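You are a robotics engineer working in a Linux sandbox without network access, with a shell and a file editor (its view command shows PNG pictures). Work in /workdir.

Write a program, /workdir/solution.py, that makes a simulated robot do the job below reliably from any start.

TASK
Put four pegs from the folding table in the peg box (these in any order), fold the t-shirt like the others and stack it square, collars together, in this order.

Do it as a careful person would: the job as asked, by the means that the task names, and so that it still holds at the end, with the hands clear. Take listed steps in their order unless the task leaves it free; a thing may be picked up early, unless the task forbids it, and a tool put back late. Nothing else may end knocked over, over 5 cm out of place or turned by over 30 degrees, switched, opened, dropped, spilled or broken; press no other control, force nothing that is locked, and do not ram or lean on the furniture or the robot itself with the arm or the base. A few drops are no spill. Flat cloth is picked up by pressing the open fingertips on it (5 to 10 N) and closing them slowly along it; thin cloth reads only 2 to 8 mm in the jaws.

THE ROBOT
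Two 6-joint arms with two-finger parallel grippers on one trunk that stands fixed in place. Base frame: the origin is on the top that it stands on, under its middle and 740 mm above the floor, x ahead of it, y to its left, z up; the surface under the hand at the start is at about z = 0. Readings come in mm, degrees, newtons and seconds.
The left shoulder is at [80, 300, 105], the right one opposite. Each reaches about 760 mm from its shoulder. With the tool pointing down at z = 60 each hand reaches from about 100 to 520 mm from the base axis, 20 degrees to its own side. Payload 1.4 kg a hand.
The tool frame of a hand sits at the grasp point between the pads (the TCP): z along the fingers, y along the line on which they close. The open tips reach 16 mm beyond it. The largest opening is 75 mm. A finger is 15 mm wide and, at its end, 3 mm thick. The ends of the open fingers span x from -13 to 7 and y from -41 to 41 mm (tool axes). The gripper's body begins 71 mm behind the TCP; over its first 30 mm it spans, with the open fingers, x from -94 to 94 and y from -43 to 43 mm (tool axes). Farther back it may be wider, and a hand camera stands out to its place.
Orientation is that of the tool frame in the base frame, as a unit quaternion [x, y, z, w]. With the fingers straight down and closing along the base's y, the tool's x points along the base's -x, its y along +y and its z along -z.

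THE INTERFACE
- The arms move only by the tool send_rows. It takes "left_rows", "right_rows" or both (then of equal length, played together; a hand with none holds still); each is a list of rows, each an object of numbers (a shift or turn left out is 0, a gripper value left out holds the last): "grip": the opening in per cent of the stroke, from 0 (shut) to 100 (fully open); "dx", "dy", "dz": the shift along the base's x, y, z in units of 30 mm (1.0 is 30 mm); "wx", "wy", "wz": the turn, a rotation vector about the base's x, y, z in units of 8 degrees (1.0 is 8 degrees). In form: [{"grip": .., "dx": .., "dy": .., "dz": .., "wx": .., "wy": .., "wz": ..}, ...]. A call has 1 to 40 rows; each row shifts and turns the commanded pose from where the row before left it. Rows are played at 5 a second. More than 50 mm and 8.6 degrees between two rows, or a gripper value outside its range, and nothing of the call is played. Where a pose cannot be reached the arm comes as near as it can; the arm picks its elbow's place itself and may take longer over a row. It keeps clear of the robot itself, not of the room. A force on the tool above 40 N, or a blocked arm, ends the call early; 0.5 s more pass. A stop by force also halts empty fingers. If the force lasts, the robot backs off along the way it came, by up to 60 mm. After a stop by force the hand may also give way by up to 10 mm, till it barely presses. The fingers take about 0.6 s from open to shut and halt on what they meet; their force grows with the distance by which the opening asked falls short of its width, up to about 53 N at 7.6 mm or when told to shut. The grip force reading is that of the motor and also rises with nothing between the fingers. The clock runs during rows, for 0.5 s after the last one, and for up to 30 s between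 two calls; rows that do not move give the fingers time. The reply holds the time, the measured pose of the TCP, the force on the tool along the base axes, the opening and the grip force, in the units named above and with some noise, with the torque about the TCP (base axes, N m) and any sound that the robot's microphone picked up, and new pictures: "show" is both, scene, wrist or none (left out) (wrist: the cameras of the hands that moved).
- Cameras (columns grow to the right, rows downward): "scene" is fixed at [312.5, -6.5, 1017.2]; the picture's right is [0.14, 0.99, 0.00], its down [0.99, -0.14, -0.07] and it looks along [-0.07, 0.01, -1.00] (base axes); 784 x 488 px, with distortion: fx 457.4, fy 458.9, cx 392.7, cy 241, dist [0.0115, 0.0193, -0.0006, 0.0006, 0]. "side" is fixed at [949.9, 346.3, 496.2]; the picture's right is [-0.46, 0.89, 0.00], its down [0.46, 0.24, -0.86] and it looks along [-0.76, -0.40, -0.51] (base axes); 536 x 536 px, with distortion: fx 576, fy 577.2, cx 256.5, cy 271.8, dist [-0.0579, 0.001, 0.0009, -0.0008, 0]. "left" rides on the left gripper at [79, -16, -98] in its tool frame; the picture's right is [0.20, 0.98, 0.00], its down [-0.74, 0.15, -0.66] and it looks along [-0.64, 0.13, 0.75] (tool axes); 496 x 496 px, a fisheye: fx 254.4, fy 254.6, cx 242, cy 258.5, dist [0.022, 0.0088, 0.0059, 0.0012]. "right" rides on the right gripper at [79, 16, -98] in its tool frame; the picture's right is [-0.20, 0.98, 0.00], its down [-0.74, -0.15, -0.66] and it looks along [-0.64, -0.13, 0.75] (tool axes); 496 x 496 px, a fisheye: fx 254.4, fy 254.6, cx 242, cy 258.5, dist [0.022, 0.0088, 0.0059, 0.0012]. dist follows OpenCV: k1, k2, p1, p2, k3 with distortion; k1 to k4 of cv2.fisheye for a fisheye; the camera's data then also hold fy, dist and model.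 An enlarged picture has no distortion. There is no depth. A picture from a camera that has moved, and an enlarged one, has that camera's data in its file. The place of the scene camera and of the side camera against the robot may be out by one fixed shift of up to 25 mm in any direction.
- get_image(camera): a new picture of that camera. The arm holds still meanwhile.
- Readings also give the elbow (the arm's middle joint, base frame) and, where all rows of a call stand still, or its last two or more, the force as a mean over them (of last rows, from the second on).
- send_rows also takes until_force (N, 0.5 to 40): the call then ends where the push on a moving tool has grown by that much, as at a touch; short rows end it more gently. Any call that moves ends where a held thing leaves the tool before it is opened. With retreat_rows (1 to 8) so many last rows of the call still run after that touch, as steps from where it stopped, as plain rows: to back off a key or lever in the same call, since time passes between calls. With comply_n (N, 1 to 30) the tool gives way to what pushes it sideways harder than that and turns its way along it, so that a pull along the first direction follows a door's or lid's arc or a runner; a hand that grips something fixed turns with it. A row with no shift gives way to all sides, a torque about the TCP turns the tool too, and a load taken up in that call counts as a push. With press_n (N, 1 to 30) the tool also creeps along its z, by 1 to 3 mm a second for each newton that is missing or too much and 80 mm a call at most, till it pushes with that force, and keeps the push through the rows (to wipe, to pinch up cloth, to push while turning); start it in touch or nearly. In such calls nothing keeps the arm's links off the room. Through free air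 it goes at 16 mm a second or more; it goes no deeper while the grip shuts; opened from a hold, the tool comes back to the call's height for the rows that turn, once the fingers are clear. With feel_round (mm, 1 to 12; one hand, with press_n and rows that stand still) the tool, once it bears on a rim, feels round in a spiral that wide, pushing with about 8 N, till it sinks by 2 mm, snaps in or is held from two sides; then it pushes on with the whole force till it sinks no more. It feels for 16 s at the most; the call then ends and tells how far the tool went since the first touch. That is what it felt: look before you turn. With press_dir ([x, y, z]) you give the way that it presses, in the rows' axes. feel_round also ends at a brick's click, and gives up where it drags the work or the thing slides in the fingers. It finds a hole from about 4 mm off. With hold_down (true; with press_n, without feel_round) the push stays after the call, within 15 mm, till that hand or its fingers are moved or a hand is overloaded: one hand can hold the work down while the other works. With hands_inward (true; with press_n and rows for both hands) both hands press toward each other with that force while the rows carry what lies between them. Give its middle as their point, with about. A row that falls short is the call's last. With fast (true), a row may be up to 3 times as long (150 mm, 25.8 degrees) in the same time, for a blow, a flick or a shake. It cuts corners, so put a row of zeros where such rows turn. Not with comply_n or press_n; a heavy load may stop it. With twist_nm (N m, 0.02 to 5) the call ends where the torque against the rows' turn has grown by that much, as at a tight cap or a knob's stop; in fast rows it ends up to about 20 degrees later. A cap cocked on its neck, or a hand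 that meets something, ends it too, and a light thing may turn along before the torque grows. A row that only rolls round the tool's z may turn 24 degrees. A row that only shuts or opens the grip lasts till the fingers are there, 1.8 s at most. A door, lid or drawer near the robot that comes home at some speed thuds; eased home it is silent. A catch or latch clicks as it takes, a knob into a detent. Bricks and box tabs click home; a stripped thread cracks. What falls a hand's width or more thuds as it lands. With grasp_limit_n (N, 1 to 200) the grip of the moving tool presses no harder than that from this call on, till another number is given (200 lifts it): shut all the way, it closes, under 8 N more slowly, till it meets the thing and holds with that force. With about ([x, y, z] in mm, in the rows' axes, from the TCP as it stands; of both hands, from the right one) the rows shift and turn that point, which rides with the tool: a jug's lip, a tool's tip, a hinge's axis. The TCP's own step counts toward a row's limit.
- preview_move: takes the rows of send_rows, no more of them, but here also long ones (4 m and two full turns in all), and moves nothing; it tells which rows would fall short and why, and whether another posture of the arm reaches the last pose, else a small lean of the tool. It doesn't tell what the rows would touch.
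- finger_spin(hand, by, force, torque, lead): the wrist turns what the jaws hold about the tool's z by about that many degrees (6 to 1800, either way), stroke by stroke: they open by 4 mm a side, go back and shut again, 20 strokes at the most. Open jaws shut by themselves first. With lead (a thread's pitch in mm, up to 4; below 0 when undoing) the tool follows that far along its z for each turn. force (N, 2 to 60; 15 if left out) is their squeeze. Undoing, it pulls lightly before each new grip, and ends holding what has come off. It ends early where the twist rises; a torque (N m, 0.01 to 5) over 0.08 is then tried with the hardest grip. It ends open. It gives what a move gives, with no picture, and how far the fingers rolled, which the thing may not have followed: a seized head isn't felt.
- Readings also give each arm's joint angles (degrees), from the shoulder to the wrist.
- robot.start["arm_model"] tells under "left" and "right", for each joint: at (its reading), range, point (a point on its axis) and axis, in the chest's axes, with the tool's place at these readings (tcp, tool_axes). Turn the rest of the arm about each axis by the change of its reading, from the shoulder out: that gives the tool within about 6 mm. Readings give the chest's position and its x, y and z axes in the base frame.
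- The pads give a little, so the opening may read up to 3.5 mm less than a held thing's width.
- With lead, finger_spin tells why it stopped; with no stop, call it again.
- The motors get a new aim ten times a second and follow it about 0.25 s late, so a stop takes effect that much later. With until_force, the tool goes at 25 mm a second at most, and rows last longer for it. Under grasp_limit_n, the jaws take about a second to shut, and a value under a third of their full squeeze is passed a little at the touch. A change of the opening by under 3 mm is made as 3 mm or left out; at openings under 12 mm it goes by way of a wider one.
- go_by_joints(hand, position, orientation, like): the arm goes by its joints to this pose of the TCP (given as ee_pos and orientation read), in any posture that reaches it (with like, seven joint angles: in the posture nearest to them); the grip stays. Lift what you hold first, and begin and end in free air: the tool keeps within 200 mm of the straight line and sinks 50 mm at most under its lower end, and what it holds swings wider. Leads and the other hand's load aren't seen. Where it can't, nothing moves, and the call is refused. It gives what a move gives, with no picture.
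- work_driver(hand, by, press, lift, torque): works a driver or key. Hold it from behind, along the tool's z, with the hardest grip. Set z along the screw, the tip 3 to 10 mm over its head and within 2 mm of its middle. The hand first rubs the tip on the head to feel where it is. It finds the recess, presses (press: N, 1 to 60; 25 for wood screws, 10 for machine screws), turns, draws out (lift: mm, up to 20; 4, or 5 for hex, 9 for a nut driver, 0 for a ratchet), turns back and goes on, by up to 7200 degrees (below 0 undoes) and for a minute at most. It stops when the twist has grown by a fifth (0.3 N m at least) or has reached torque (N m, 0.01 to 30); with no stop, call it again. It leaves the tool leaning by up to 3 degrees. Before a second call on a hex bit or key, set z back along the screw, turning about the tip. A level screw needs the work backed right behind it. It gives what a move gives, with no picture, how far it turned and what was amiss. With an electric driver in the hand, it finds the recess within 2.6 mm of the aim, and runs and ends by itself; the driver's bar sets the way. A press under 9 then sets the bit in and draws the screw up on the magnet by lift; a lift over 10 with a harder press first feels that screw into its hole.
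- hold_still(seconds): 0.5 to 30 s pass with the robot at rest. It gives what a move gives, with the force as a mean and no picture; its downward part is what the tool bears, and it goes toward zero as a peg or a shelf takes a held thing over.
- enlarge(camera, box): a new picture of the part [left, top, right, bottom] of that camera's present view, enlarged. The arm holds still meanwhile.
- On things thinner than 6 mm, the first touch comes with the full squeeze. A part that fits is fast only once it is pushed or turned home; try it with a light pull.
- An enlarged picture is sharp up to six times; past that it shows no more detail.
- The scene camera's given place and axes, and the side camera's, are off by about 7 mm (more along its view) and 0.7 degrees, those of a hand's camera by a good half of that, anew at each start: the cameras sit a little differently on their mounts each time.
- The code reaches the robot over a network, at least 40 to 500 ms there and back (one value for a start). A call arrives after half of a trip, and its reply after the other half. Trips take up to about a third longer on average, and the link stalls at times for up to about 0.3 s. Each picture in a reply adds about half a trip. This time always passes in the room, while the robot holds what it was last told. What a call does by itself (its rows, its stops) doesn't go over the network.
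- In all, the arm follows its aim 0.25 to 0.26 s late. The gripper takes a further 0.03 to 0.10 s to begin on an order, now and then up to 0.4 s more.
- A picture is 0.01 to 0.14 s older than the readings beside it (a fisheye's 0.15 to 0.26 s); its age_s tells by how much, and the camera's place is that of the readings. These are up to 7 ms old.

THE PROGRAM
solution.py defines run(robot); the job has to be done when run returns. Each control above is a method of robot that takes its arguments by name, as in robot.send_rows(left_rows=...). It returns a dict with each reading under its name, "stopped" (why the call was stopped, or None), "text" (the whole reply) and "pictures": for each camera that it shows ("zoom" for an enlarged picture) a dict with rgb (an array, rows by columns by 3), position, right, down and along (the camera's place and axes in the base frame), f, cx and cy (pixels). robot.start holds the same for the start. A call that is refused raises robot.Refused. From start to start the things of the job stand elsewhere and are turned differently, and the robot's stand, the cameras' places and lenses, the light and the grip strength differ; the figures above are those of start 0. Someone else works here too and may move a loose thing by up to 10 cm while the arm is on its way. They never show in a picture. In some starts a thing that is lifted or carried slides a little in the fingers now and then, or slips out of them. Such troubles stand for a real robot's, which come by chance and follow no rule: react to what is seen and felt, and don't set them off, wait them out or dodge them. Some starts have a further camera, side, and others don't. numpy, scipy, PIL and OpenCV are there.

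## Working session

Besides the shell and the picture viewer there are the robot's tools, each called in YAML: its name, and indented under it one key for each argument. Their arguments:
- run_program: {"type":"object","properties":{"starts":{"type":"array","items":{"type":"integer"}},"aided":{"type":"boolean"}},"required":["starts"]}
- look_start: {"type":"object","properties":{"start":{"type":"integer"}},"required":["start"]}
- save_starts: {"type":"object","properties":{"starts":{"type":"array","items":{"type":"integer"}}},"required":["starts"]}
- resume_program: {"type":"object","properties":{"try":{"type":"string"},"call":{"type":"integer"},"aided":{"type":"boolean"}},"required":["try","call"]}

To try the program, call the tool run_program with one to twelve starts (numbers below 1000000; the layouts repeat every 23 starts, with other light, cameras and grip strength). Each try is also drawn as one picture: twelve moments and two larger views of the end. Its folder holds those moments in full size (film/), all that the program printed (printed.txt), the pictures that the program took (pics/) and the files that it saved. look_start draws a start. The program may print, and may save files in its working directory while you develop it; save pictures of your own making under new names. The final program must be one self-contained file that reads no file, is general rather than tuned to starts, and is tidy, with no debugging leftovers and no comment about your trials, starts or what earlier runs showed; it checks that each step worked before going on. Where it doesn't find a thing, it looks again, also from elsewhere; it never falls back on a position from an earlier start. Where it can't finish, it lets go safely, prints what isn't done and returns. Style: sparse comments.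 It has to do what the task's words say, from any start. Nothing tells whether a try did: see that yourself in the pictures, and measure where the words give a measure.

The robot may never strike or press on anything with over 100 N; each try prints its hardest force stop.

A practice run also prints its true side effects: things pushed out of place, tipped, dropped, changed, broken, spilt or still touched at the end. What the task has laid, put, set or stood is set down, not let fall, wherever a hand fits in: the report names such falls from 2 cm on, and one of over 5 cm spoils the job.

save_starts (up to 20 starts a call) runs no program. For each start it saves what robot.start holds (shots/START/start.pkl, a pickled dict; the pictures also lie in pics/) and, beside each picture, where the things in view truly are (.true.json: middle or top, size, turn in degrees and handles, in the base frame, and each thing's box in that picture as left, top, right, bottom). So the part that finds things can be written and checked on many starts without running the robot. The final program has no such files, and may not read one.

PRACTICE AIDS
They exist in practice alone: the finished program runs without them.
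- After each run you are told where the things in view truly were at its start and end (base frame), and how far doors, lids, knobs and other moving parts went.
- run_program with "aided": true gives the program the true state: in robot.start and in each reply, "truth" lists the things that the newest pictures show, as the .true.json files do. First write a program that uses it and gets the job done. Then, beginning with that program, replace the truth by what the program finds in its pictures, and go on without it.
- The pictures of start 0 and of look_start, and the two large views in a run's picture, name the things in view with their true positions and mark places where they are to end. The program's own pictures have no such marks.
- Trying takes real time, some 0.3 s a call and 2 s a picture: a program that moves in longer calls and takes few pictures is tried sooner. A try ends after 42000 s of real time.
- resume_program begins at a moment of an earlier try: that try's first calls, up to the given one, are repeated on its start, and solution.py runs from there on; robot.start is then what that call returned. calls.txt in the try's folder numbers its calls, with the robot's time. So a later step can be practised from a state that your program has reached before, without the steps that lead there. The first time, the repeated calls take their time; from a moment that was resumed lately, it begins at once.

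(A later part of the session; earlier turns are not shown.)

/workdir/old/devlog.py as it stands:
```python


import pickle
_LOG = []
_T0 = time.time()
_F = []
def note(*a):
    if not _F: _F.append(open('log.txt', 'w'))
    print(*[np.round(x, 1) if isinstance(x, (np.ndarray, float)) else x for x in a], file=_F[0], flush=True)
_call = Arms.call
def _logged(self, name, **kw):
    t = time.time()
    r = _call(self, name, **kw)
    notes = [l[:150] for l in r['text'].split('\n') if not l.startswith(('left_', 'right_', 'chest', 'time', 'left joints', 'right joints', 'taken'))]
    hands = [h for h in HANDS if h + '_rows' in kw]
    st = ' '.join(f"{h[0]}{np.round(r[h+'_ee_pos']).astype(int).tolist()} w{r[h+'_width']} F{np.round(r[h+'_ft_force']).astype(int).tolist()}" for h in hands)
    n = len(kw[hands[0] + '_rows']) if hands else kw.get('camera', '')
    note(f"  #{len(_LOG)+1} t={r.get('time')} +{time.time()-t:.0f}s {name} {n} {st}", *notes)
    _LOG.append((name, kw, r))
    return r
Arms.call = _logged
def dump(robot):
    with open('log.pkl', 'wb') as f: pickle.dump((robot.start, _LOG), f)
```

run_program:
  starts: [1,2,4,5,7,8,10,13,15,19,21,22]
  aided: true

```text
start 1: the program ran to its end; ended at 523 s after 1312 calls; force stops 0; side effects: none; picture: runs/008_start1/film.png
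truly, at the start (base frame, mm): peg middle [186.0, -4.0, 8.0], turned -70.0 degrees; peg box inside top [407.0, -224.0, 5.0], turned 155.0 degrees; peg middle [537.0, -288.0, 8.0], turned -113.0 degrees; peg middle [237.0, -40.0, 8.0], turned -87.0 degrees; peg middle [274.0, 111.0, 8.0], turned 100.0 degrees; blue t-shirt middle [443.0, 140.0, 32.0], its own corners (two of the hem, then the upper outer ends) [[461.0, 147.0, 21.0], [441.0, 154.0, 1.0], [420.0, 81.0, 1.0], [427.0, 246.0, 7.0]], the middle of its top edge [381.0, 148.0, 1.0], 19% lying open; folded yellow t-shirt middle [358.0, 371.0, 31.0], turned 69.0 degrees; peg box middle [407.0, -224.0, 20.0], turned 155.0 degrees; folded red t-shirt middle [352.0, 378.0, 10.0], turned 66.0 degrees
truly, at the end (base frame, mm): peg middle [401.0, -247.0, 13.0], turned 155.0 degrees; peg box inside top [409.0, -225.0, 5.0], turned 155.0 degrees; peg middle [413.0, -195.0, 13.0], turned 156.0 degrees; peg middle [403.0, -211.0, 13.0], turned 159.0 degrees; peg middle [415.0, -239.0, 29.0], turned 22.0 degrees; blue t-shirt middle [443.0, 140.0, 32.0], its own corners (two of the hem, then the upper outer ends) [[462.0, 147.0, 21.0], [441.0, 154.0, 1.0], [420.0, 81.0, 1.0], [423.0, 233.0, 8.0]], the middle of its top edge [381.0, 148.0, 1.0], 19% lying open; folded yellow t-shirt middle [367.0, 340.0, 31.0], turned 73.0 degrees; folded red t-shirt middle [360.0, 349.0, 10.0], turned 70.0 degrees

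start 2: the program ran to its end; ended at 357 s after 302 calls; force stops 0; side effects: none; picture: runs/008_start2/film.png
truly, at the start (base frame, mm): peg middle [596.0, 15.0, 8.0], turned -105.0 degrees; peg box inside top [157.0, -148.0, 5.0], turned 161.0 degrees; peg middle [453.0, -97.0, 8.0], turned 24.0 degrees; peg middle [353.0, -66.0, 8.0], turned 59.0 degrees; peg middle [515.0, -178.0, 8.0], turned 97.0 degrees; blue t-shirt middle [387.0, 179.0, 32.0], its own corners (two of the hem, then the upper outer ends) [[401.0, 193.0, 21.0], [380.0, 191.0, 1.0], [391.0, 116.0, 1.0], [327.0, 268.0, 7.0]], the middle of its top edge [328.0, 160.0, 1.0], 19% lying open; folded yellow t-shirt middle [491.0, 451.0, 31.0], turned 87.0 degrees; folded red t-shirt middle [482.0, 463.0, 10.0], turned 84.0 degrees; peg box middle [157.0, -148.0, 20.0], turned 161.0 degrees
truly, at the end (base frame, mm): peg middle [147.0, -177.0, 13.0], turned -16.0 degrees; peg box inside top [156.0, -150.0, 5.0], turned 163.0 degrees; peg middle [160.0, -127.0, 13.0], turned -17.0 degrees; peg middle [151.0, -152.0, 13.0], turned 163.0 degrees; peg middle [157.0, -159.0, 29.0], turned -175.0 degrees; blue t-shirt middle [387.0, 179.0, 32.0], its own corners (two of the hem, then the upper outer ends) [[401.0, 193.0, 21.0], [380.0, 191.0, 1.0], [391.0, 116.0, 1.0], [327.0, 268.0, 7.0]], the middle of its top edge [328.0, 160.0, 1.0], 19% lying open; folded yellow t-shirt middle [436.0, 438.0, 31.0], turned 90.0 degrees; folded red t-shirt middle [447.0, 438.0, 10.0], turned 91.0 degrees

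start 4: the program ran to its end; ended at 237 s after 230 calls; force stops 0; side effects: none; picture: runs/008_start4/film.png
truly, at the start (base frame, mm): peg middle [287.0, -275.0, 8.0], turned 127.0 degrees; peg box inside top [248.0, 8.0, 5.0], turned 121.0 degrees; peg middle [490.0, -218.0, 8.0], turned -20.0 degrees; peg middle [422.0, 99.0, 8.0], turned -76.0 degrees; peg middle [391.0, -265.0, 8.0], turned -149.0 degrees; blue t-shirt middle [465.0, -107.0, 33.0], its own corners (two of the hem, then the upper outer ends) [[474.0, -125.0, 21.0], [479.0, -104.0, 1.0], [405.0, -90.0, 1.0], [569.0, -79.0, 7.0]], the middle of its top edge [467.0, -44.0, 1.0], 20% lying open; peg box middle [248.0, 8.0, 20.0], turned 121.0 degrees; folded yellow t-shirt middle [681.0, -121.0, 31.0], turned -20.0 degrees; folded red t-shirt middle [689.0, -115.0, 10.0], turned -23.0 degrees
truly, at the end (base frame, mm): peg middle [215.0, -15.0, 13.0], turned -62.0 degrees; peg box inside top [243.0, 6.0, 5.0], turned 121.0 degrees; peg middle [273.0, 21.0, 13.0], turned -64.0 degrees; peg middle [240.0, 5.0, 13.0], turned -59.0 degrees; peg middle [236.0, 7.0, 29.0], turned -25.0 degrees; blue t-shirt middle [466.0, -107.0, 32.0], its own corners (two of the hem, then the upper outer ends) [[474.0, -125.0, 21.0], [479.0, -104.0, 1.0], [405.0, -90.0, 1.0], [569.0, -79.0, 7.0]], the middle of its top edge [467.0, -44.0, 1.0], 20% lying open

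start 5: the program crashed; ended at 294 s after 333 calls; force stops 0; side effects: tee pile was pushed out of place; picture: runs/008_start5/film.png
truly, at the start (base frame, mm): peg middle [302.0, -5.0, 8.0], turned -169.0 degrees; peg box inside top [544.0, -144.0, 5.0], turned 160.0 degrees; peg middle [138.0, -190.0, 8.0], turned 138.0 degrees; peg middle [201.0, 66.0, 8.0], turned 107.0 degrees; peg middle [354.0, -173.0, 8.0], turned -58.0 degrees; blue t-shirt middle [414.0, 150.0, 32.0], its own corners (two of the hem, then the upper outer ends) [[433.0, 151.0, 21.0], [416.0, 165.0, 1.0], [373.0, 102.0, 1.0], [430.0, 256.0, 7.0]], the middle of its top edge [357.0, 177.0, 1.0], 20% lying open; folded yellow t-shirt middle [424.0, 407.0, 31.0], turned 108.0 degrees; folded red t-shirt middle [411.0, 407.0, 10.0], turned 106.0 degrees; peg box middle [544.0, -144.0, 20.0], turned 160.0 degrees
truly, at the end (base frame, mm): peg middle [526.0, -172.0, 13.0], turned -21.0 degrees; peg box inside top [542.0, -141.0, 5.0], turned 160.0 degrees; peg middle [556.0, -113.0, 13.0], turned 159.0 degrees; peg middle [541.0, -159.0, 13.0], turned -22.0 degrees; peg middle [532.0, -158.0, 29.0], turned 4.0 degrees; blue t-shirt middle [413.0, 150.0, 32.0], its own corners (two of the hem, then the upper outer ends) [[433.0, 151.0, 21.0], [416.0, 165.0, 1.0], [373.0, 102.0, 1.0], [412.0, 240.0, 4.0]], the middle of its top edge [357.0, 177.0, 1.0], 19% lying open; folded yellow t-shirt middle [417.0, 354.0, 31.0], turned 125.0 degrees; folded red t-shirt middle [419.0, 362.0, 10.0], turned 124.0 degrees
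the peg box could not be moved out of the way
Traceback (most recent call last):
  File "solution.py", line 1482, in run
    finally: dump(robot)
             ~~~~^^^^^^^
  File "solution.py", line 1431, in dump
    with open('log.pkl', 'wb') as f: pickle.dump((robot.start, _LOG), f)
                                     ~~~~~~~~~~~^^^^^^^^^^^^^^^^^^^^^^^^
_pickle.PicklingError: Can't pickle <class '<run_path>.Failed'>: import of module '<run_path>' failed

start 7: the program ran to its end; ended at 312 s after 271 calls; force stops 0; side effects: none; picture: runs/008_start7/film.png
truly, at the start (base frame, mm): peg middle [214.0, -38.0, 8.0], turned -163.0 degrees; peg box inside top [325.0, -224.0, 5.0], turned -10.0 degrees; peg middle [546.0, 54.0, 8.0], turned -114.0 degrees; peg middle [175.0, -221.0, 8.0], turned 77.0 degrees; peg middle [485.0, -95.0, 8.0], turned -164.0 degrees; blue t-shirt middle [358.0, 107.0, 32.0], its own corners (two of the hem, then the upper outer ends) [[374.0, 118.0, 21.0], [353.0, 120.0, 1.0], [347.0, 45.0, 1.0], [319.0, 207.0, 7.0]], the middle of its top edge [296.0, 101.0, 1.0], 20% lying open; peg box middle [325.0, -224.0, 20.0], turned -10.0 degrees; folded yellow t-shirt middle [416.0, 447.0, 31.0], turned 90.0 degrees; folded red t-shirt middle [405.0, 455.0, 10.0], turned 88.0 degrees
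truly, at the end (base frame, mm): peg middle [318.0, -248.0, 13.0], turned -8.0 degrees; peg box inside top [318.0, -227.0, 5.0], turned -11.0 degrees; peg middle [321.0, -206.0, 13.0], turned 168.0 degrees; peg middle [321.0, -231.0, 13.0], turned 172.0 degrees; peg middle [318.0, -234.0, 29.0], turned -165.0 degrees; blue t-shirt middle [358.0, 107.0, 32.0], its own corners (two of the hem, then the upper outer ends) [[374.0, 118.0, 21.0], [353.0, 120.0, 1.0], [347.0, 45.0, 1.0], [319.0, 207.0, 7.0]], the middle of its top edge [296.0, 101.0, 1.0], 20% lying open; folded yellow t-shirt middle [378.0, 449.0, 31.0], turned 95.0 degrees; folded red t-shirt middle [376.0, 454.0, 10.0], turned 91.0 degrees

start 8: the program ran to its end; ended at 250 s after 247 calls; force stops 0; side effects: none; picture: runs/008_start8/film.png
truly, at the start (base frame, mm): peg middle [180.0, -117.0, 8.0], turned -127.0 degrees; peg box inside top [182.0, 40.0, 5.0], turned 23.0 degrees; peg middle [229.0, 241.0, 8.0], turned -106.0 degrees; peg middle [304.0, -251.0, 8.0], turned -21.0 degrees; peg middle [537.0, -281.0, 8.0], turned -81.0 degrees; blue t-shirt middle [489.0, -122.0, 32.0], its own corners (two of the hem, then the upper outer ends) [[498.0, -139.0, 21.0], [502.0, -118.0, 1.0], [427.0, -108.0, 1.0], [591.0, -90.0, 7.0]], the middle of its top edge [487.0, -60.0, 1.0], 19% lying open; peg box middle [182.0, 40.0, 20.0], turned 23.0 degrees; folded yellow t-shirt middle [710.0, -77.0, 31.0], turned -30.0 degrees; folded red t-shirt middle [717.0, -73.0, 10.0], turned -33.0 degrees
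truly, at the end (base frame, mm): peg middle [169.0, 75.0, 13.0], turned -161.0 degrees; peg box inside top [174.0, 43.0, 5.0], turned 23.0 degrees; peg middle [184.0, 16.0, 13.0], turned -166.0 degrees; peg middle [176.0, 46.0, 13.0], turned 21.0 degrees; peg middle [179.0, 50.0, 29.0], turned -129.0 degrees; blue t-shirt middle [468.0, -113.0, 29.0], its own corners (two of the hem, then the upper outer ends) [[477.0, -129.0, 18.0], [479.0, -111.0, 1.0], [411.0, -108.0, 1.0], [563.0, -61.0, 9.0]], the middle of its top edge [460.0, -51.0, 2.0], 20% lying open

start 10: the program ran to its end; ended at 274 s after 236 calls; force stops 0; side effects: none; picture: runs/008_start10/film.png
truly, at the start (base frame, mm): peg middle [106.0, 19.0, 8.0], turned 172.0 degrees; peg box inside top [266.0, 156.0, 5.0], turned 75.0 degrees; peg middle [524.0, -296.0, 8.0], turned -22.0 degrees; peg middle [170.0, -230.0, 8.0], turned 175.0 degrees; peg middle [276.0, -232.0, 8.0], turned -116.0 degrees; blue t-shirt middle [452.0, -53.0, 32.0], its own corners (two of the hem, then the upper outer ends) [[454.0, -72.0, 21.0], [467.0, -55.0, 1.0], [403.0, -14.0, 1.0], [559.0, -66.0, 7.0]], the middle of its top edge [477.0, 5.0, 1.0], 20% lying open; peg box middle [266.0, 156.0, 20.0], turned 75.0 degrees; folded yellow t-shirt middle [706.0, -101.0, 31.0], turned -12.0 degrees; folded red t-shirt middle [719.0, -93.0, 10.0], turned -15.0 degrees
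truly, at the end (base frame, mm): peg middle [291.0, 153.0, 13.0], turned -105.0 degrees; peg box inside top [258.0, 157.0, 5.0], turned 74.0 degrees; peg middle [230.0, 175.0, 13.0], turned -111.0 degrees; peg middle [259.0, 163.0, 13.0], turned -107.0 degrees; peg middle [257.0, 162.0, 29.0], turned 102.0 degrees; blue t-shirt middle [448.0, -54.0, 32.0], its own corners (two of the hem, then the upper outer ends) [[454.0, -73.0, 20.0], [467.0, -55.0, 1.0], [403.0, -14.0, 1.0], [557.0, -66.0, 7.0]], the middle of its top edge [477.0, 4.0, 1.0], 20% lying open

start 13: the program ran to its end; ended at 267 s after 309 calls; force stops 0; side effects: none; picture: runs/008_start13/film.png
truly, at the start (base frame, mm): peg middle [561.0, 28.0, 8.0], turned -163.0 degrees; peg box inside top [453.0, -420.0, 5.0], turned 73.0 degrees; peg middle [218.0, -246.0, 8.0], turned 29.0 degrees; peg middle [251.0, -353.0, 8.0], turned -21.0 degrees; peg middle [149.0, -409.0, 8.0], turned 160.0 degrees; blue t-shirt middle [420.0, -86.0, 32.0], its own corners (two of the hem, then the upper outer ends) [[438.0, -80.0, 21.0], [419.0, -72.0, 1.0], [393.0, -143.0, 1.0], [410.0, 20.0, 7.0]], the middle of its top edge [358.0, -74.0, 1.0], 20% lying open; folded yellow t-shirt middle [367.0, 257.0, 31.0], turned 86.0 degrees; folded red t-shirt middle [357.0, 269.0, 10.0], turned 83.0 degrees; peg box middle [453.0, -420.0, 20.0], turned 73.0 degrees
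truly, at the end (base frame, mm): peg middle [416.0, -417.0, 13.0], turned -114.0 degrees; peg box inside top [447.0, -420.0, 5.0], turned 74.0 degrees; peg middle [468.0, -429.0, 13.0], turned 74.0 degrees; peg middle [442.0, -428.0, 13.0], turned 73.0 degrees; peg middle [434.0, -428.0, 29.0], turned 115.0 degrees; blue t-shirt middle [420.0, -86.0, 32.0], its own corners (two of the hem, then the upper outer ends) [[438.0, -80.0, 21.0], [419.0, -72.0, 1.0], [393.0, -143.0, 1.0], [410.0, 20.0, 7.0]], the middle of its top edge [358.0, -74.0, 1.0], 20% lying open; peg box middle [447.0, -420.0, 20.0], turned 74.0 degrees

start 15: the program ran to its end; ended at 352 s after 264 calls; force stops 0; side effects: tee pile was pushed out of place; picture: runs/008_start15/film.png
truly, at the start (base frame, mm): peg middle [349.0, -60.0, 8.0], turned 10.0 degrees; peg box inside top [269.0, -238.0, 5.0], turned -51.0 degrees; peg middle [557.0, -88.0, 8.0], turned 25.0 degrees; peg middle [574.0, -258.0, 8.0], turned 125.0 degrees; peg middle [277.0, 1.0, 8.0], turned 9.0 degrees; blue t-shirt middle [380.0, 209.0, 32.0], its own corners (two of the hem, then the upper outer ends) [[392.0, 224.0, 21.0], [371.0, 220.0, 1.0], [388.0, 146.0, 1.0], [314.0, 293.0, 7.0]], the middle of its top edge [321.0, 186.0, 1.0], 20% lying open; folded yellow t-shirt middle [430.0, 443.0, 31.0], turned 105.0 degrees; peg box middle [269.0, -238.0, 20.0], turned -51.0 degrees; folded red t-shirt middle [416.0, 442.0, 10.0], turned 103.0 degrees
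truly, at the end (base frame, mm): peg middle [246.0, -268.0, 13.0], turned -51.0 degrees; peg box inside top [265.0, -247.0, 5.0], turned -52.0 degrees; peg middle [285.0, -232.0, 13.0], turned -53.0 degrees; peg middle [266.0, -248.0, 13.0], turned 129.0 degrees; peg middle [263.0, -247.0, 29.0], turned -29.0 degrees; blue t-shirt middle [377.0, 207.0, 32.0], its own corners (two of the hem, then the upper outer ends) [[391.0, 223.0, 20.0], [371.0, 220.0, 1.0], [388.0, 146.0, 1.0], [308.0, 288.0, 9.0]], the middle of its top edge [321.0, 185.0, 2.0], 19% lying open; folded yellow t-shirt middle [386.0, 397.0, 31.0], turned 116.0 degrees; folded red t-shirt middle [388.0, 404.0, 10.0], turned 115.0 degrees; peg box middle [265.0, -247.0, 20.0], turned -52.0 degrees

start 19: the program ran to its end; ended at 237 s after 271 calls; force stops 0; side effects: none; picture: runs/008_start19/film.png
truly, at the start (base frame, mm): peg middle [143.0, -108.0, 8.0], turned 178.0 degrees; peg box inside top [147.0, 118.0, 5.0], turned -162.0 degrees; peg middle [314.0, -187.0, 8.0], turned 67.0 degrees; peg middle [453.0, 156.0, 8.0], turned -123.0 degrees; peg middle [116.0, -190.0, 8.0], turned -109.0 degrees; blue t-shirt middle [460.0, -86.0, 32.0], its own corners (two of the hem, then the upper outer ends) [[474.0, -100.0, 21.0], [472.0, -79.0, 1.0], [397.0, -88.0, 1.0], [550.0, -29.0, 7.0]], the middle of its top edge [443.0, -26.0, 1.0], 20% lying open; peg box middle [147.0, 118.0, 20.0], turned -162.0 degrees; folded yellow t-shirt middle [720.0, -133.0, 31.0], turned 11.0 degrees; folded red t-shirt middle [719.0, -119.0, 10.0], turned 9.0 degrees
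truly, at the end (base frame, mm): peg middle [143.0, 149.0, 13.0], turned -157.0 degrees; peg box inside top [146.0, 121.0, 5.0], turned -162.0 degrees; peg middle [155.0, 93.0, 13.0], turned -170.0 degrees; peg middle [152.0, 122.0, 13.0], turned -162.0 degrees; peg middle [152.0, 127.0, 29.0], turned 46.0 degrees; blue t-shirt middle [404.0, -114.0, 29.0], its own corners (two of the hem, then the upper outer ends) [[414.0, -129.0, 18.0], [421.0, -107.0, 1.0], [360.0, -100.0, 1.0], [499.0, -69.0, 9.0]], the middle of its top edge [403.0, -41.0, 3.0], 19% lying open

start 21: the program ran to its end; ended at 277 s after 264 calls; force stops 1, the hardest at 40 N; side effects: none; picture: runs/008_start21/film.png
truly, at the start (base frame, mm): peg middle [49.0, -122.0, 8.0], turned 69.0 degrees; peg box inside top [464.0, -279.0, 5.0], turned -151.0 degrees; peg middle [605.0, -342.0, 8.0], turned 108.0 degrees; peg middle [278.0, -205.0, 8.0], turned 60.0 degrees; peg middle [299.0, -89.0, 8.0], turned -47.0 degrees; blue t-shirt middle [418.0, 51.0, 32.0], its own corners (two of the hem, then the upper outer ends) [[437.0, 53.0, 21.0], [420.0, 66.0, 1.0], [380.0, 1.0, 1.0], [430.0, 158.0, 7.0]], the middle of its top edge [360.0, 76.0, 1.0], 19% lying open; folded yellow t-shirt middle [469.0, 274.0, 31.0], turned 111.0 degrees; folded red t-shirt middle [456.0, 276.0, 10.0], turned 108.0 degrees; peg box middle [464.0, -279.0, 20.0], turned -151.0 degrees
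truly, at the end (base frame, mm): peg middle [456.0, -256.0, 13.0], turned -149.0 degrees; peg box inside top [467.0, -283.0, 5.0], turned 29.0 degrees; peg middle [485.0, -308.0, 13.0], turned -154.0 degrees; peg middle [470.0, -282.0, 13.0], turned -152.0 degrees; peg middle [469.0, -279.0, 29.0], turned -125.0 degrees; blue t-shirt middle [413.0, 41.0, 32.0], its own corners (two of the hem, then the upper outer ends) [[434.0, 45.0, 21.0], [416.0, 58.0, 1.0], [380.0, -3.0, 1.0], [408.0, 110.0, 12.0]], the middle of its top edge [354.0, 65.0, 2.0], 18% lying open

start 22: the program ran to its end; ended at 247 s after 229 calls; force stops 0; side effects: none; picture: runs/008_start22/film.png
truly, at the start (base frame, mm): peg middle [191.0, -172.0, 8.0], turned -173.0 degrees; peg box inside top [352.0, 116.0, 5.0], turned 68.0 degrees; peg middle [428.0, -258.0, 8.0], turned 67.0 degrees; peg middle [146.0, -58.0, 8.0], turned -62.0 degrees; peg middle [240.0, -12.0, 8.0], turned 116.0 degrees; blue t-shirt middle [447.0, -51.0, 32.0], its own corners (two of the hem, then the upper outer ends) [[461.0, -65.0, 21.0], [459.0, -44.0, 1.0], [384.0, -55.0, 1.0], [536.0, 8.0, 7.0]], the middle of its top edge [428.0, 8.0, 1.0], 19% lying open; peg box middle [352.0, 116.0, 20.0], turned 68.0 degrees; folded yellow t-shirt middle [681.0, -71.0, 31.0], turned 29.0 degrees; folded red t-shirt middle [686.0, -59.0, 10.0], turned 26.0 degrees
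truly, at the end (base frame, mm): peg middle [320.0, 132.0, 13.0], turned 64.0 degrees; peg box inside top [349.0, 115.0, 5.0], turned 68.0 degrees; peg middle [380.0, 103.0, 13.0], turned -108.0 degrees; peg middle [352.0, 118.0, 13.0], turned -112.0 degrees; peg middle [351.0, 119.0, 29.0], turned 96.0 degrees; blue t-shirt middle [380.0, -97.0, 27.0], its own corners (two of the hem, then the upper outer ends) [[387.0, -111.0, 17.0], [396.0, -91.0, 1.0], [337.0, -74.0, 1.0], [481.0, -63.0, 9.0]], the middle of its top edge [388.0, -22.0, 5.0], 20% lying open
```

```bash
cd /workdir && for s in 1 2 5 7 13 15 21 4 8 10 19 22; do echo "== $s"; grep -e ^TRUTH -e ^lag -e FAILED -e Error runs/008_start$s/log.txt | sed -e "s/TRUTH //; s/'//g; s/\.0//g" | cut -c1-150; done
```

```text
== 1
before [[yel, [358, 371, 31], 69], [red, [352, 378, 10], 66]]
[press, [37.6, -13.6]] [[yel, [377, 362, 31], 67], [red, [371, 368, 10], 65]]
again [[yel, [377, 362, 31], 67], [red, [371, 368, 10], 65]]
lag [0, 4.4, -2.6]
[pushed, [364.7, 338.9], 159.13] [[yel, [367, 340, 31], 73], [red, [360, 349, 10], 70]]
lag [71.5, -45.7, 121.2]
[pushed, [306.8, 355.4], 169.13] [[yel, [367, 340, 31], 73], [red, [360, 349, 10], 70]]
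== 2
before [[yel, [491, 451, 31], 87], [red, [482, 463, 10], 84]]
[press, [40, -1.6]] [[yel, [518, 454, 31], 87], [red, [508, 465, 10], 85]]
again []
lag [-0.2, 5.5, 2.6]
[pushed, [492.6, 417.1], 177.7] [[yel, [519, 419, 31], 98], [red, [505, 421, 10], 97]]
lag [12, 0.6, 8]
[pushed, [432.4, 414.3], 187.7] [[yel, [436, 438, 31], 90], [red, [447, 438, 10], 91]]
== 5
FAILED the peg box could not be moved out of the way
before [[yel, [424, 407, 31], 108], [red, [411, 407, 10], 106]]
[press, [37.7, 13.4]] [[yel, [451, 416, 31], 111], [red, [438, 418, 10], 108]]
again [[yel, [451, 416, 31], 111], [red, [438, 418, 10], 108]]
lag [-3.3, 0.9, -2.5]
[pushed, [472.4, 384.3], 202.51] [[yel, [465, 380, 31], 117], [red, [453, 385, 10], 115]]
lag [2.7, 3.3, 1.1]
[pushed, [418.9, 356.5], 212.51] [[yel, [417, 354, 31], 125], [red, [419, 362, 10], 124]]
== 7
before [[yel, [416, 447, 31], 90], [red, [405, 455, 10], 88]]
[press, [39.3, 7.2]] [[yel, [438, 451, 31], 90], [red, [427, 460, 10], 88]]
again [[yel, [438, 451, 31], 90], [red, [427, 460, 10], 88]]
lag [-7.9, 38.5, 11.3]
[pushed, [447.1, 421.2], 181.84] [[yel, [438, 451, 31], 90], [red, [427, 460, 10], 88]]
lag [5.4, 0.9, -2]
[pushed, [387.3, 414], 191.84] [[yel, [378, 449, 31], 95], [red, [376, 454, 10], 91]]
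== 13
before []
[press, [40, -1.7]] [[yel, [386, 256, 31], 86], [red, [376, 269, 10], 83]]
again [[yel, [386, 256, 31], 86], [red, [376, 269, 10], 83]]
lag [-1.1, 2.6, -1.3]
[pushed, [390.4, 222], 177.74] [[yel, [383, 219, 31], 92], [red, [372, 226, 10], 89]]
lag [1.2, -0.9, -3.9]
[pushed, [330.2, 219.1], 187.74] [[yel, [332, 220, 31], 98], [red, [324, 218, 10], 96]]
== 15
before [[yel, [430, 443, 31], 105], [red, [416, 442, 10], 103]]
[press, [38.3, 11.4]] [[yel, [437, 446, 31], 105], [red, [423, 444, 10], 103]]
again [[yel, [437, 446, 31], 105], [red, [423, 444, 10], 103]]
lag [-4.8, 2.9, -4.6]
[pushed, [449, 412.4], 196.91] [[yel, [450, 414, 31], 111], [red, [436, 415, 10], 108]]
lag [4.7, 2.5, 1.3]
[pushed, [393.1, 389.9], 206.91] [[yel, [386, 397, 31], 116], [red, [388, 404, 10], 115]]
== 21
before []
[press, [37, 15.1]] [[yel, [491, 281, 31], 110], [red, [477, 283, 10], 108]]
again [[yel, [491, 281, 31], 110], [red, [477, 283, 10], 108]]
lag [-5.2, 2.7, 6.8]
[pushed, [506.9, 251.3], 201.8] [[yel, [508, 244, 31], 115], [red, [492, 254, 10], 114]]
lag [4.4, 1.2, 5.7]
[pushed, [453.2, 224.1], 211.8] [[yel, [453, 219, 31], 123], [red, [452, 230, 10], 122]]
== 4
before []
[press, [-43.3, -12.2]] [[yel, [649, -129, 31], -21], [red, [656, -123, 10], -23]]
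again [[yel, [649, -129, 31], -21], [red, [656, -123, 10], -23]]
lag {left: [2.4, 8, 2.4], right: [-6.9, 2.6, 3.6]}
lag {left: [0.4, -0.7, -2.1], right: [-4.6, 5.2, -3.6]}
[pulled, [563.7, -103.5], 86.11] [[red, [663, -135, 10], -26], [yel, [668, -140, 31], -31]]
[back, [644.1, -131], 71.11] [[yel, [677, -139, 31], -30], [red, [671, -134, 10], -25]]
== 8
before []
[press, [-42.6, -14.5]] [[yel, [679, -86, 31], -32], [red, [705, -77, 10], -34]]
again [[yel, [679, -86, 31], -32], [red, [705, -77, 10], -34]]
lag {left: [5.6, 18.2, 1.5], right: [-4, -6, -7.4]}
lag {left: [-2.3, 2.9, -5.4], right: [6.7, 0.3, -3.3]}
[pulled, [593.7, -44], 74.4] [[yel, [681, -83, 31], -36], [red, [705, -78, 10], -34]]
[back, [666.8, -87.2], 59.4] [[yel, [690, -90, 31], -41], [red, [706, -79, 10], -34]]
== 10
before []
[press, [-43.1, -13]] [[yel, [674, -109, 31], -12], [red, [687, -102, 10], -15]]
again [[yel, [674, -109, 31], -12], [red, [687, -102, 10], -15]]
lag {left: [4.6, 15, 5.1], right: [-2.9, -3.8, 1.4]}
lag {left: [0.7, 1.7, -0], right: [-1.7, 5.9, 0.3]}
[pulled, [587.3, -97.2], 955] [[yel, [682, -111, 31], -13], [red, [689, -104, 10], -15]]
[back, [671, -111.9], 805] [[yel, [698, -108, 31], -22], [red, [694, -107, 10], -21]]
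== 19
before []
[press, [-43.6, -11.1]] [[yel, [685, -139, 31], 13], [red, [701, -122, 10], 10]]
again [[yel, [685, -139, 31], 13], [red, [701, -122, 10], 10]]
lag {left: [2.8, 11.3, -1.4], right: [4.8, -11.5, 8]}
lag {left: [4.1, -2, -1.2], right: [-0, 7, 0.5]}
[pulled, [592.1, -161.3], 119.17] [[yel, [689, -134, 31], 6], [red, [702, -122, 10], 9]]
[back, [674.5, -140.5], 104.17] [[yel, [700, -127, 31], 19], [red, [704, -121, 10], 11]]
== 22
before []
[press, [-42.3, -15.2]] [[yel, [653, -83, 31], 25], [red, [657, -70, 10], 23]]
again [[yel, [653, -83, 31], 25], [red, [657, -70, 10], 23]]
lag {left: [-5.4, 12.1, 2], right: [4.6, -7.7, 1]}
lag {left: [0.1, 2, -2.4], right: [1.3, 2.5, -0.8]}
[pulled, [576, -127.4], 131.48] [[yel, [657, -82, 31], 21], [red, [661, -73, 10], 22]]
[back, [652.1, -89.5], 116.48] [[yel, [662, -79, 31], 19], [red, [663, -72, 10], 22]]
```

```bash
cd /workdir && for s in 5 1 21; do echo "== $s"; grep -v '^  #' runs/008_start$s/log.txt | grep -e ^drag -e ^box -e ^plan | sed "s/\.[0-9]*//g" | cut -c1-210 | tail -14; done; grep -h -i "stop" runs/008_start21/log.txt | cut -c1-250; grep -c preview runs/008_start1/log.txt
```

```text
== 5
box [[1, 4], -0]
plan ['right', [134, -189, 21, 138, -18, 6], [539, -146, 44, 7, 16, 9], [[539, -146], 187]]
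box [[4, 0], 0]
drag [[539, -146], 159] [[[171, -124], 0], [[31, -124], 0]] None
drag [[539, -146], 159] [[[171, -124], 0], [[31, -124], 0]] None
drag [[539, -146], 159] [[[171, -124], 0], [[31, -124], 0]] None
drag [[539, -146], 159] [[[171, 124], 0], [[31, 124], 0]] ['right', [[523, -189, 41, -20, 16, -6], [171, 78, 41, -0, 18, -0], [31, 78, 41, -0, 18, -0]]]
box [[4, 0], 0]
drag [[44, 127], -0] [[[171, -124], 0], [[31, -124], 0]] ['right', [[110, 126, 40, 89, 0, 6], [237, -124, 40, 90, 0, 6], [97, -124, 40, 90, 0, 6]]]
box [[-3, -5], 1]
box aside [[135, -35], 0]
drag [[135, -35], 0] [[[539, -146], 159]] ['right', [[69, -36, 40, 90, -0, 6], [477, -123, 40, 69, 2, 5]]]
box [[1, 2], -1]
box home [[538, -142], 159] [[539, -146], 159]
== 1
box [[-3, 2], -0]
plan ['right', [-58, -90, 18, 102, -7, 35], [292, -20, 19, 120, -18, 31], [[280, 0], 120]]
plan ['right', [-57, -283, 18, 89, 0, 0], [304, 0, 19, 0, 0, 0], [[280, 0], 0]]
plan ['right', [-56, -284, 18, 89, 0, 6], [304, 0, 19, -0, 6, -0], [[280, 0], 0]]
plan ['right', [-57, -288, 20, 89, 7, -0], [304, -0, 21, -0, -0, -7], [[280, 0], 0]]
plan ['right', [-57, -90, 18, 102, -8, 35], [292, -20, 19, 120, -18, 31], [[280, 0], 120]]
plan ['right', [-56, -284, 20, 89, 7, -0], [304, 0, 21, -0, -0, -7], [[280, 0], 0]]
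plan ['right', [-55, -291, 20, 87, 6, -6], [304, -0, 21, 0, -6, -7], [[280, 0], 0]]
drag [[408, -226], 155] [[[171, -124], 0], [[31, -124], 0]] ['right', [[468, -254, 40, 65, 0, 0], [237, -124, 40, 90, 0, 0], [97, -124, 40, 90, 0, 0]]]
box [[-1, -1], -0]
box aside [[32, -119], 2]
drag [[32, -119], 2] [[[190, -119], None], [[408, -226], 155]] ['right', [[98, -117, 40, 92, -0, 0], [256, -117, 40, 92, 0, 0], [468, -254, 40, 65, 0, 0]]]
box [[3, -0], -0]
box home [[406, -227], 155] [[408, -226], 155]
== 21
plan ['right', [298, -89, 18, -47, 0, 0], [464, -279, 27, 29, 0, 0], [[464, -279], 209]]
box [[-0, 0], 0]
plan ['right', [46, -125, 18, 69, 2, 5], [464, -280, 41, 56, 3, 5], [[464, -280], 236]]
plan ['right', [46, -124, 20, 69, -6, 2], [466, -282, 43, 56, -5, 3], [[466, -282], 236]]
plan ['right', [46, -124, 18, 69, 4, 11], [465, -281, 41, 56, 6, 10], [[465, -281], 236]]
box [[-1, 2], 0]
drag [[464, -279], 209] [[[171, -124], 0], [[31, -124], 0]] ['right', [[406, -312, 40, -60, 0, 0], [237, -124, 40, 90, 0, 0], [97, -124, 40, 90, 0, 0]]]
box [[3, -7], 0]
drag [[30, -106], 0] [[[31, -124], 0]] ['right', [[96, -105, 40, 90, -0, 0], [97, -124, 40, 90, 0, 0]]]
box [[1, 0], 0]
box aside [[27, -121], 1]
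drag [[27, -121], 1] [[[190, -121], None], [[464, -279], 209]] ['right', [[93, -119, 40, 91, -0, 0], [256, -119, 40, 91, 0, 0], [522, -247, 40, 119, 0, 0]]]
box [[0, 0], 0]
box home [[467, -283], 209] [[464, -279], 209]
  #52 t=93.6 +3s send_rows 5 r[282, -204, 17] w37.9 F[0, 0, 0] stopped in row 5 (right hand): the force on the tool passed its limit at 40 N (the readings are from after the stop); the commanded pose is now the measured one
1089
```

```bash
cd /workdir && ls && wc -l src/*.py sim/*.py && cat build.sh && cat src/a_kin.py
```

```text
__pycache__
build.sh
old
pics
runs
shots
sim
solution.py
src
start0
tmp
   198 src/a_kin.py
   168 src/b_rig.py
   208 src/c_view.py
   132 src/d_things.py
    34 src/devlog.py
   287 src/e_pegs.py
    14 src/exp5.py
    51 src/exp6.py
    90 src/f_shirt.py
   231 src/g_cloth.py
    83 src/h_fold.py
   124 sim/cloth.py
   144 sim/fake.py
    26 sim/go.py
   121 sim/jit.py
    12 sim/t0.py
     5 sim/t1.py
     9 sim/t2.py
    10 sim/t3.py
     5 sim/t4.py
     9 sim/t5.py
    14 sim/t6.py
    27 sim/t7.py
  2002 total
#!/bin/bash
# usage: build.sh expN  |  build.sh final
cd /workdir
if [ "$1" = final ]; then cat src/[a-h]_*.py src/z_run.py | grep -v '# dev$' > solution.py
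else cat src/[a-h]_*.py src/devlog.py src/$1.py > solution.py; fi
python3 -m py_compile solution.py && wc -l solution.py
"""Puts the pegs in their box, then spreads, folds and stacks the t-shirt."""
import itertools
import math

import cv2
import numpy as np
from scipy import ndimage, optimize
from scipy.spatial.transform import Rotation as Rot

HANDS = ('left', 'right')
SIDE = {'left': 1.0, 'right': -1.0}
OTHER = {'left': 'right', 'right': 'left'}
UP = np.array([0.0, 0.0, 1.0])


class Failed(Exception):
    """A step that could not be completed."""


def unit(v):
    v = np.asarray(v, float)
    return v / max(np.linalg.norm(v), 1e-9)


def dist(a, b):
    return float(np.linalg.norm(np.asarray(a, float) - np.asarray(b, float)))


def at(p, z):
    return np.array([p[0], p[1], z], float)


def heading(v):
    return math.degrees(math.atan2(v[1], v[0]))


def way(deg):
    return np.array([math.cos(math.radians(deg)), math.sin(math.radians(deg))])


def wrap(deg, period=360.0):
    return (deg + period / 2) % period - period / 2


def rot_z(deg):
    c, s = way(deg)
    return np.array([[c, -s, 0], [s, c, 0], [0, 0, 1]])


def rot_y(deg):
    c, s = way(deg)
    return np.array([[c, 0, s], [0, 1, 0], [-s, 0, c]])


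def rot_x(deg):
    c, s = way(deg)
    return np.array([[1, 0, 0], [0, c, -s], [0, s, c]])


def rotation(vector):
    return cv2.Rodrigues(np.radians(np.asarray(vector, float)))[0]


def turn_between(A, B):
    return Rot.from_matrix(B @ A.T).as_rotvec(degrees=True)


def waypoint(p, z, yaw=0.0, lean=(0.0, 0.0)):
    """[x, y, z, yaw, lean x, lean y]: the jaws close across the yaw, the fingers point along the lean."""
    return np.array([p[0], p[1], z, yaw, lean[0], lean[1]], float)


def raised(w, z):
    return waypoint(w, z, w[3], w[4:])


def attitude(w):
    toward = heading(w[4:])
    return rot_z(toward) @ rot_y(180 - math.hypot(w[4], w[5])) @ rot_z(toward - w[3])


def tip_drop(w, opening):
    """How far the lowest point of the fingertips lies under the TCP."""
    down = -attitude(w)[2]
    return 16 * down[2] + 6 * abs(down[0]) + (opening / 2 + 2) * abs(down[1])


class Arm:
    """Kinematics of one arm, with the measured errors of its joints, its camera mount and its place."""
    UPPER, FORE, WRIST, BEND = 264.1, 252.2, 74.1, 13.76
    TOOL = np.array([44.0, 0.0, 166.2])
    LOW = np.array([-148.0, -88, 30, -88, 2, -118])
    HIGH = np.array([173.0, 118, 175, 88, 178, 118])

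    def __init__(self, hand):
        self.side = SIDE[hand]
        self.base = np.array([60.0, 300.0 * self.side])
        self.errors = np.zeros(18)

    def joints(self, p, R):
        w = p - R @ self.TOOL - at(self.base, 105.0)
        az = math.atan2(w[1], w[0])
        out = np.array([math.cos(az), math.sin(az), 0.0])
        z = R[:, 2]
        pitch = (math.atan2(z @ out, z[2]) + 1) % (2 * math.pi) - 1
        swing = math.asin(max(-1.0, min(1.0, z[1] * out[0] - z[0] * out[1])))
        r = math.hypot(w[0], w[1]) - 20 - self.WRIST * math.sin(pitch)
        h = w[2] - self.WRIST * math.cos(pitch)
        c = max(-1.0, min(1.0, (r * r + h * h - self.UPPER ** 2 - self.FORE ** 2) / (2 * self.UPPER * self.FORE)))
        elbow = math.acos(c)
        q2 = math.degrees(math.atan2(r, h) - math.atan2(self.FORE * math.sin(elbow), self.UPPER + self.FORE * c))
        q3 = math.degrees(elbow) + self.BEND
        x0 = out * math.cos(pitch) - UP * math.sin(pitch)
        roll = math.atan2(-R[:, 1] @ x0, R[:, 0] @ x0)
        return np.array([-self.side * math.degrees(az), q2, q3, math.degrees(pitch) - q2 - q3,
                         90 + self.side * math.degrees(swing), -self.side * math.degrees(roll)])

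    def links(self, q):
        """Upper arm, forearm and wrist link as (up, out) vectors."""
        return np.array([self.UPPER * way(q[1]), self.FORE * way(q[1] + q[2] - self.BEND), self.WRIST * way(sum(q[1:4]))])

    def pose(self, q):
        up, out = self.links(q).sum(0)
        az = -self.side * q[0]
        R = rot_z(az) @ rot_y(sum(q[1:4])) @ rot_x(self.side * (90 - q[4])) @ rot_z(-self.side * q[5])
        return at(self.base + (20 + out) * way(az), 105 + up) + R @ self.TOOL, R

    def slack(self, q):
        """True less read joint angles: fixed offsets, and sag that grows with the lever."""
        levers = np.cumsum((self.links(q)[:, 1] * (1, 1, 1.8))[::-1])[::-1]
        slack = self.errors[:6].copy()
        slack[1:4] += self.errors[6:9] * (levers - (300, 150, 60)) / 300
        return slack

    def true_pose(self, p, R):
        q = self.joints(p, R)
        nominal, true = self.pose(q), self.pose(q + self.slack(q))
        return p + true[0] - nominal[0] + self.errors[15:], true[1] @ nominal[1].T @ R

    def order(self, w):
        """The pose to command so that the tool truly comes to a waypoint."""
        q = self.joints(w[:3] - self.errors[15:], attitude(w))
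        return self.pose(q - self.slack(q - self.slack(q)))

    def margin(self, w):
        q = self.joints(w[:3] - self.errors[15:], attitude(w))
        if q[2] < self.BEND + 1:
            return -99.0
        q = q - self.slack(q)
        return min((q - self.LOW).min(), (self.HIGH - q).min())

    def radial(self, p):
        return heading(p[:2] - self.base)

    def span(self, p):
        return dist(p[:2], self.base)

    def fitted(self, w, room=3.0):
        """The waypoint, leaned outward as far as the arm needs; None if out of reach."""
        out = np.r_[0, 0, 0, 0, unit(w[:2] - self.base)]
        for extra in range(0, 130, 3):
            if self.margin(w + extra * out) > room:
                return w + extra * out
        return None

    def within(self, w, room=3.0):
        """The nearest waypoint that the arm can take."""
        w = np.array(w, float)
        for _ in range(25):
            fit = self.fitted(w, room)
            if fit is not None:
                return fit
            w[:3] += 15 * unit(at(self.base + 380 * unit(w[:2] - self.base), 200) - w[:3])
            w[3] += np.clip(self.radial(w) - w[3], -4, 4)
        return w

    def yaws(self, p, closing):
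        """The yaws within the wrist's range with which the jaws close along a heading."""
        az = self.radial(p)
        roll = wrap(closing + 90 - az, 180)
        return [az + r for r in (roll, roll - math.copysign(180, roll)) if abs(r) < 112]

    def describe(self, p, R):
        lean = math.degrees(math.acos(max(-1.0, min(1.0, -R[2, 2])))) * unit(R[:2, 2])
        flat = attitude(waypoint(p, 0, 0, lean)).T @ R
        az = self.radial(p)
        return waypoint(p, p[2], az + wrap(-heading(flat[:, 0]) - az), lean)

    def route(self, start, end, height):
        """Up, round the arm's own base and over to above the end."""
        start, end = raised(start, max(start[2], height)), raised(end, max(end[2], height))
        path = []
        for t in np.linspace(0, 1, 5):
            w = start + t * (end - start)
            az = self.radial(start) + t * (self.radial(end) - self.radial(start))
            w[:2] = self.base + (self.span(start) + t * (self.span(end) - self.span(start))) * way(az)
            path.append(w)
        return path
```

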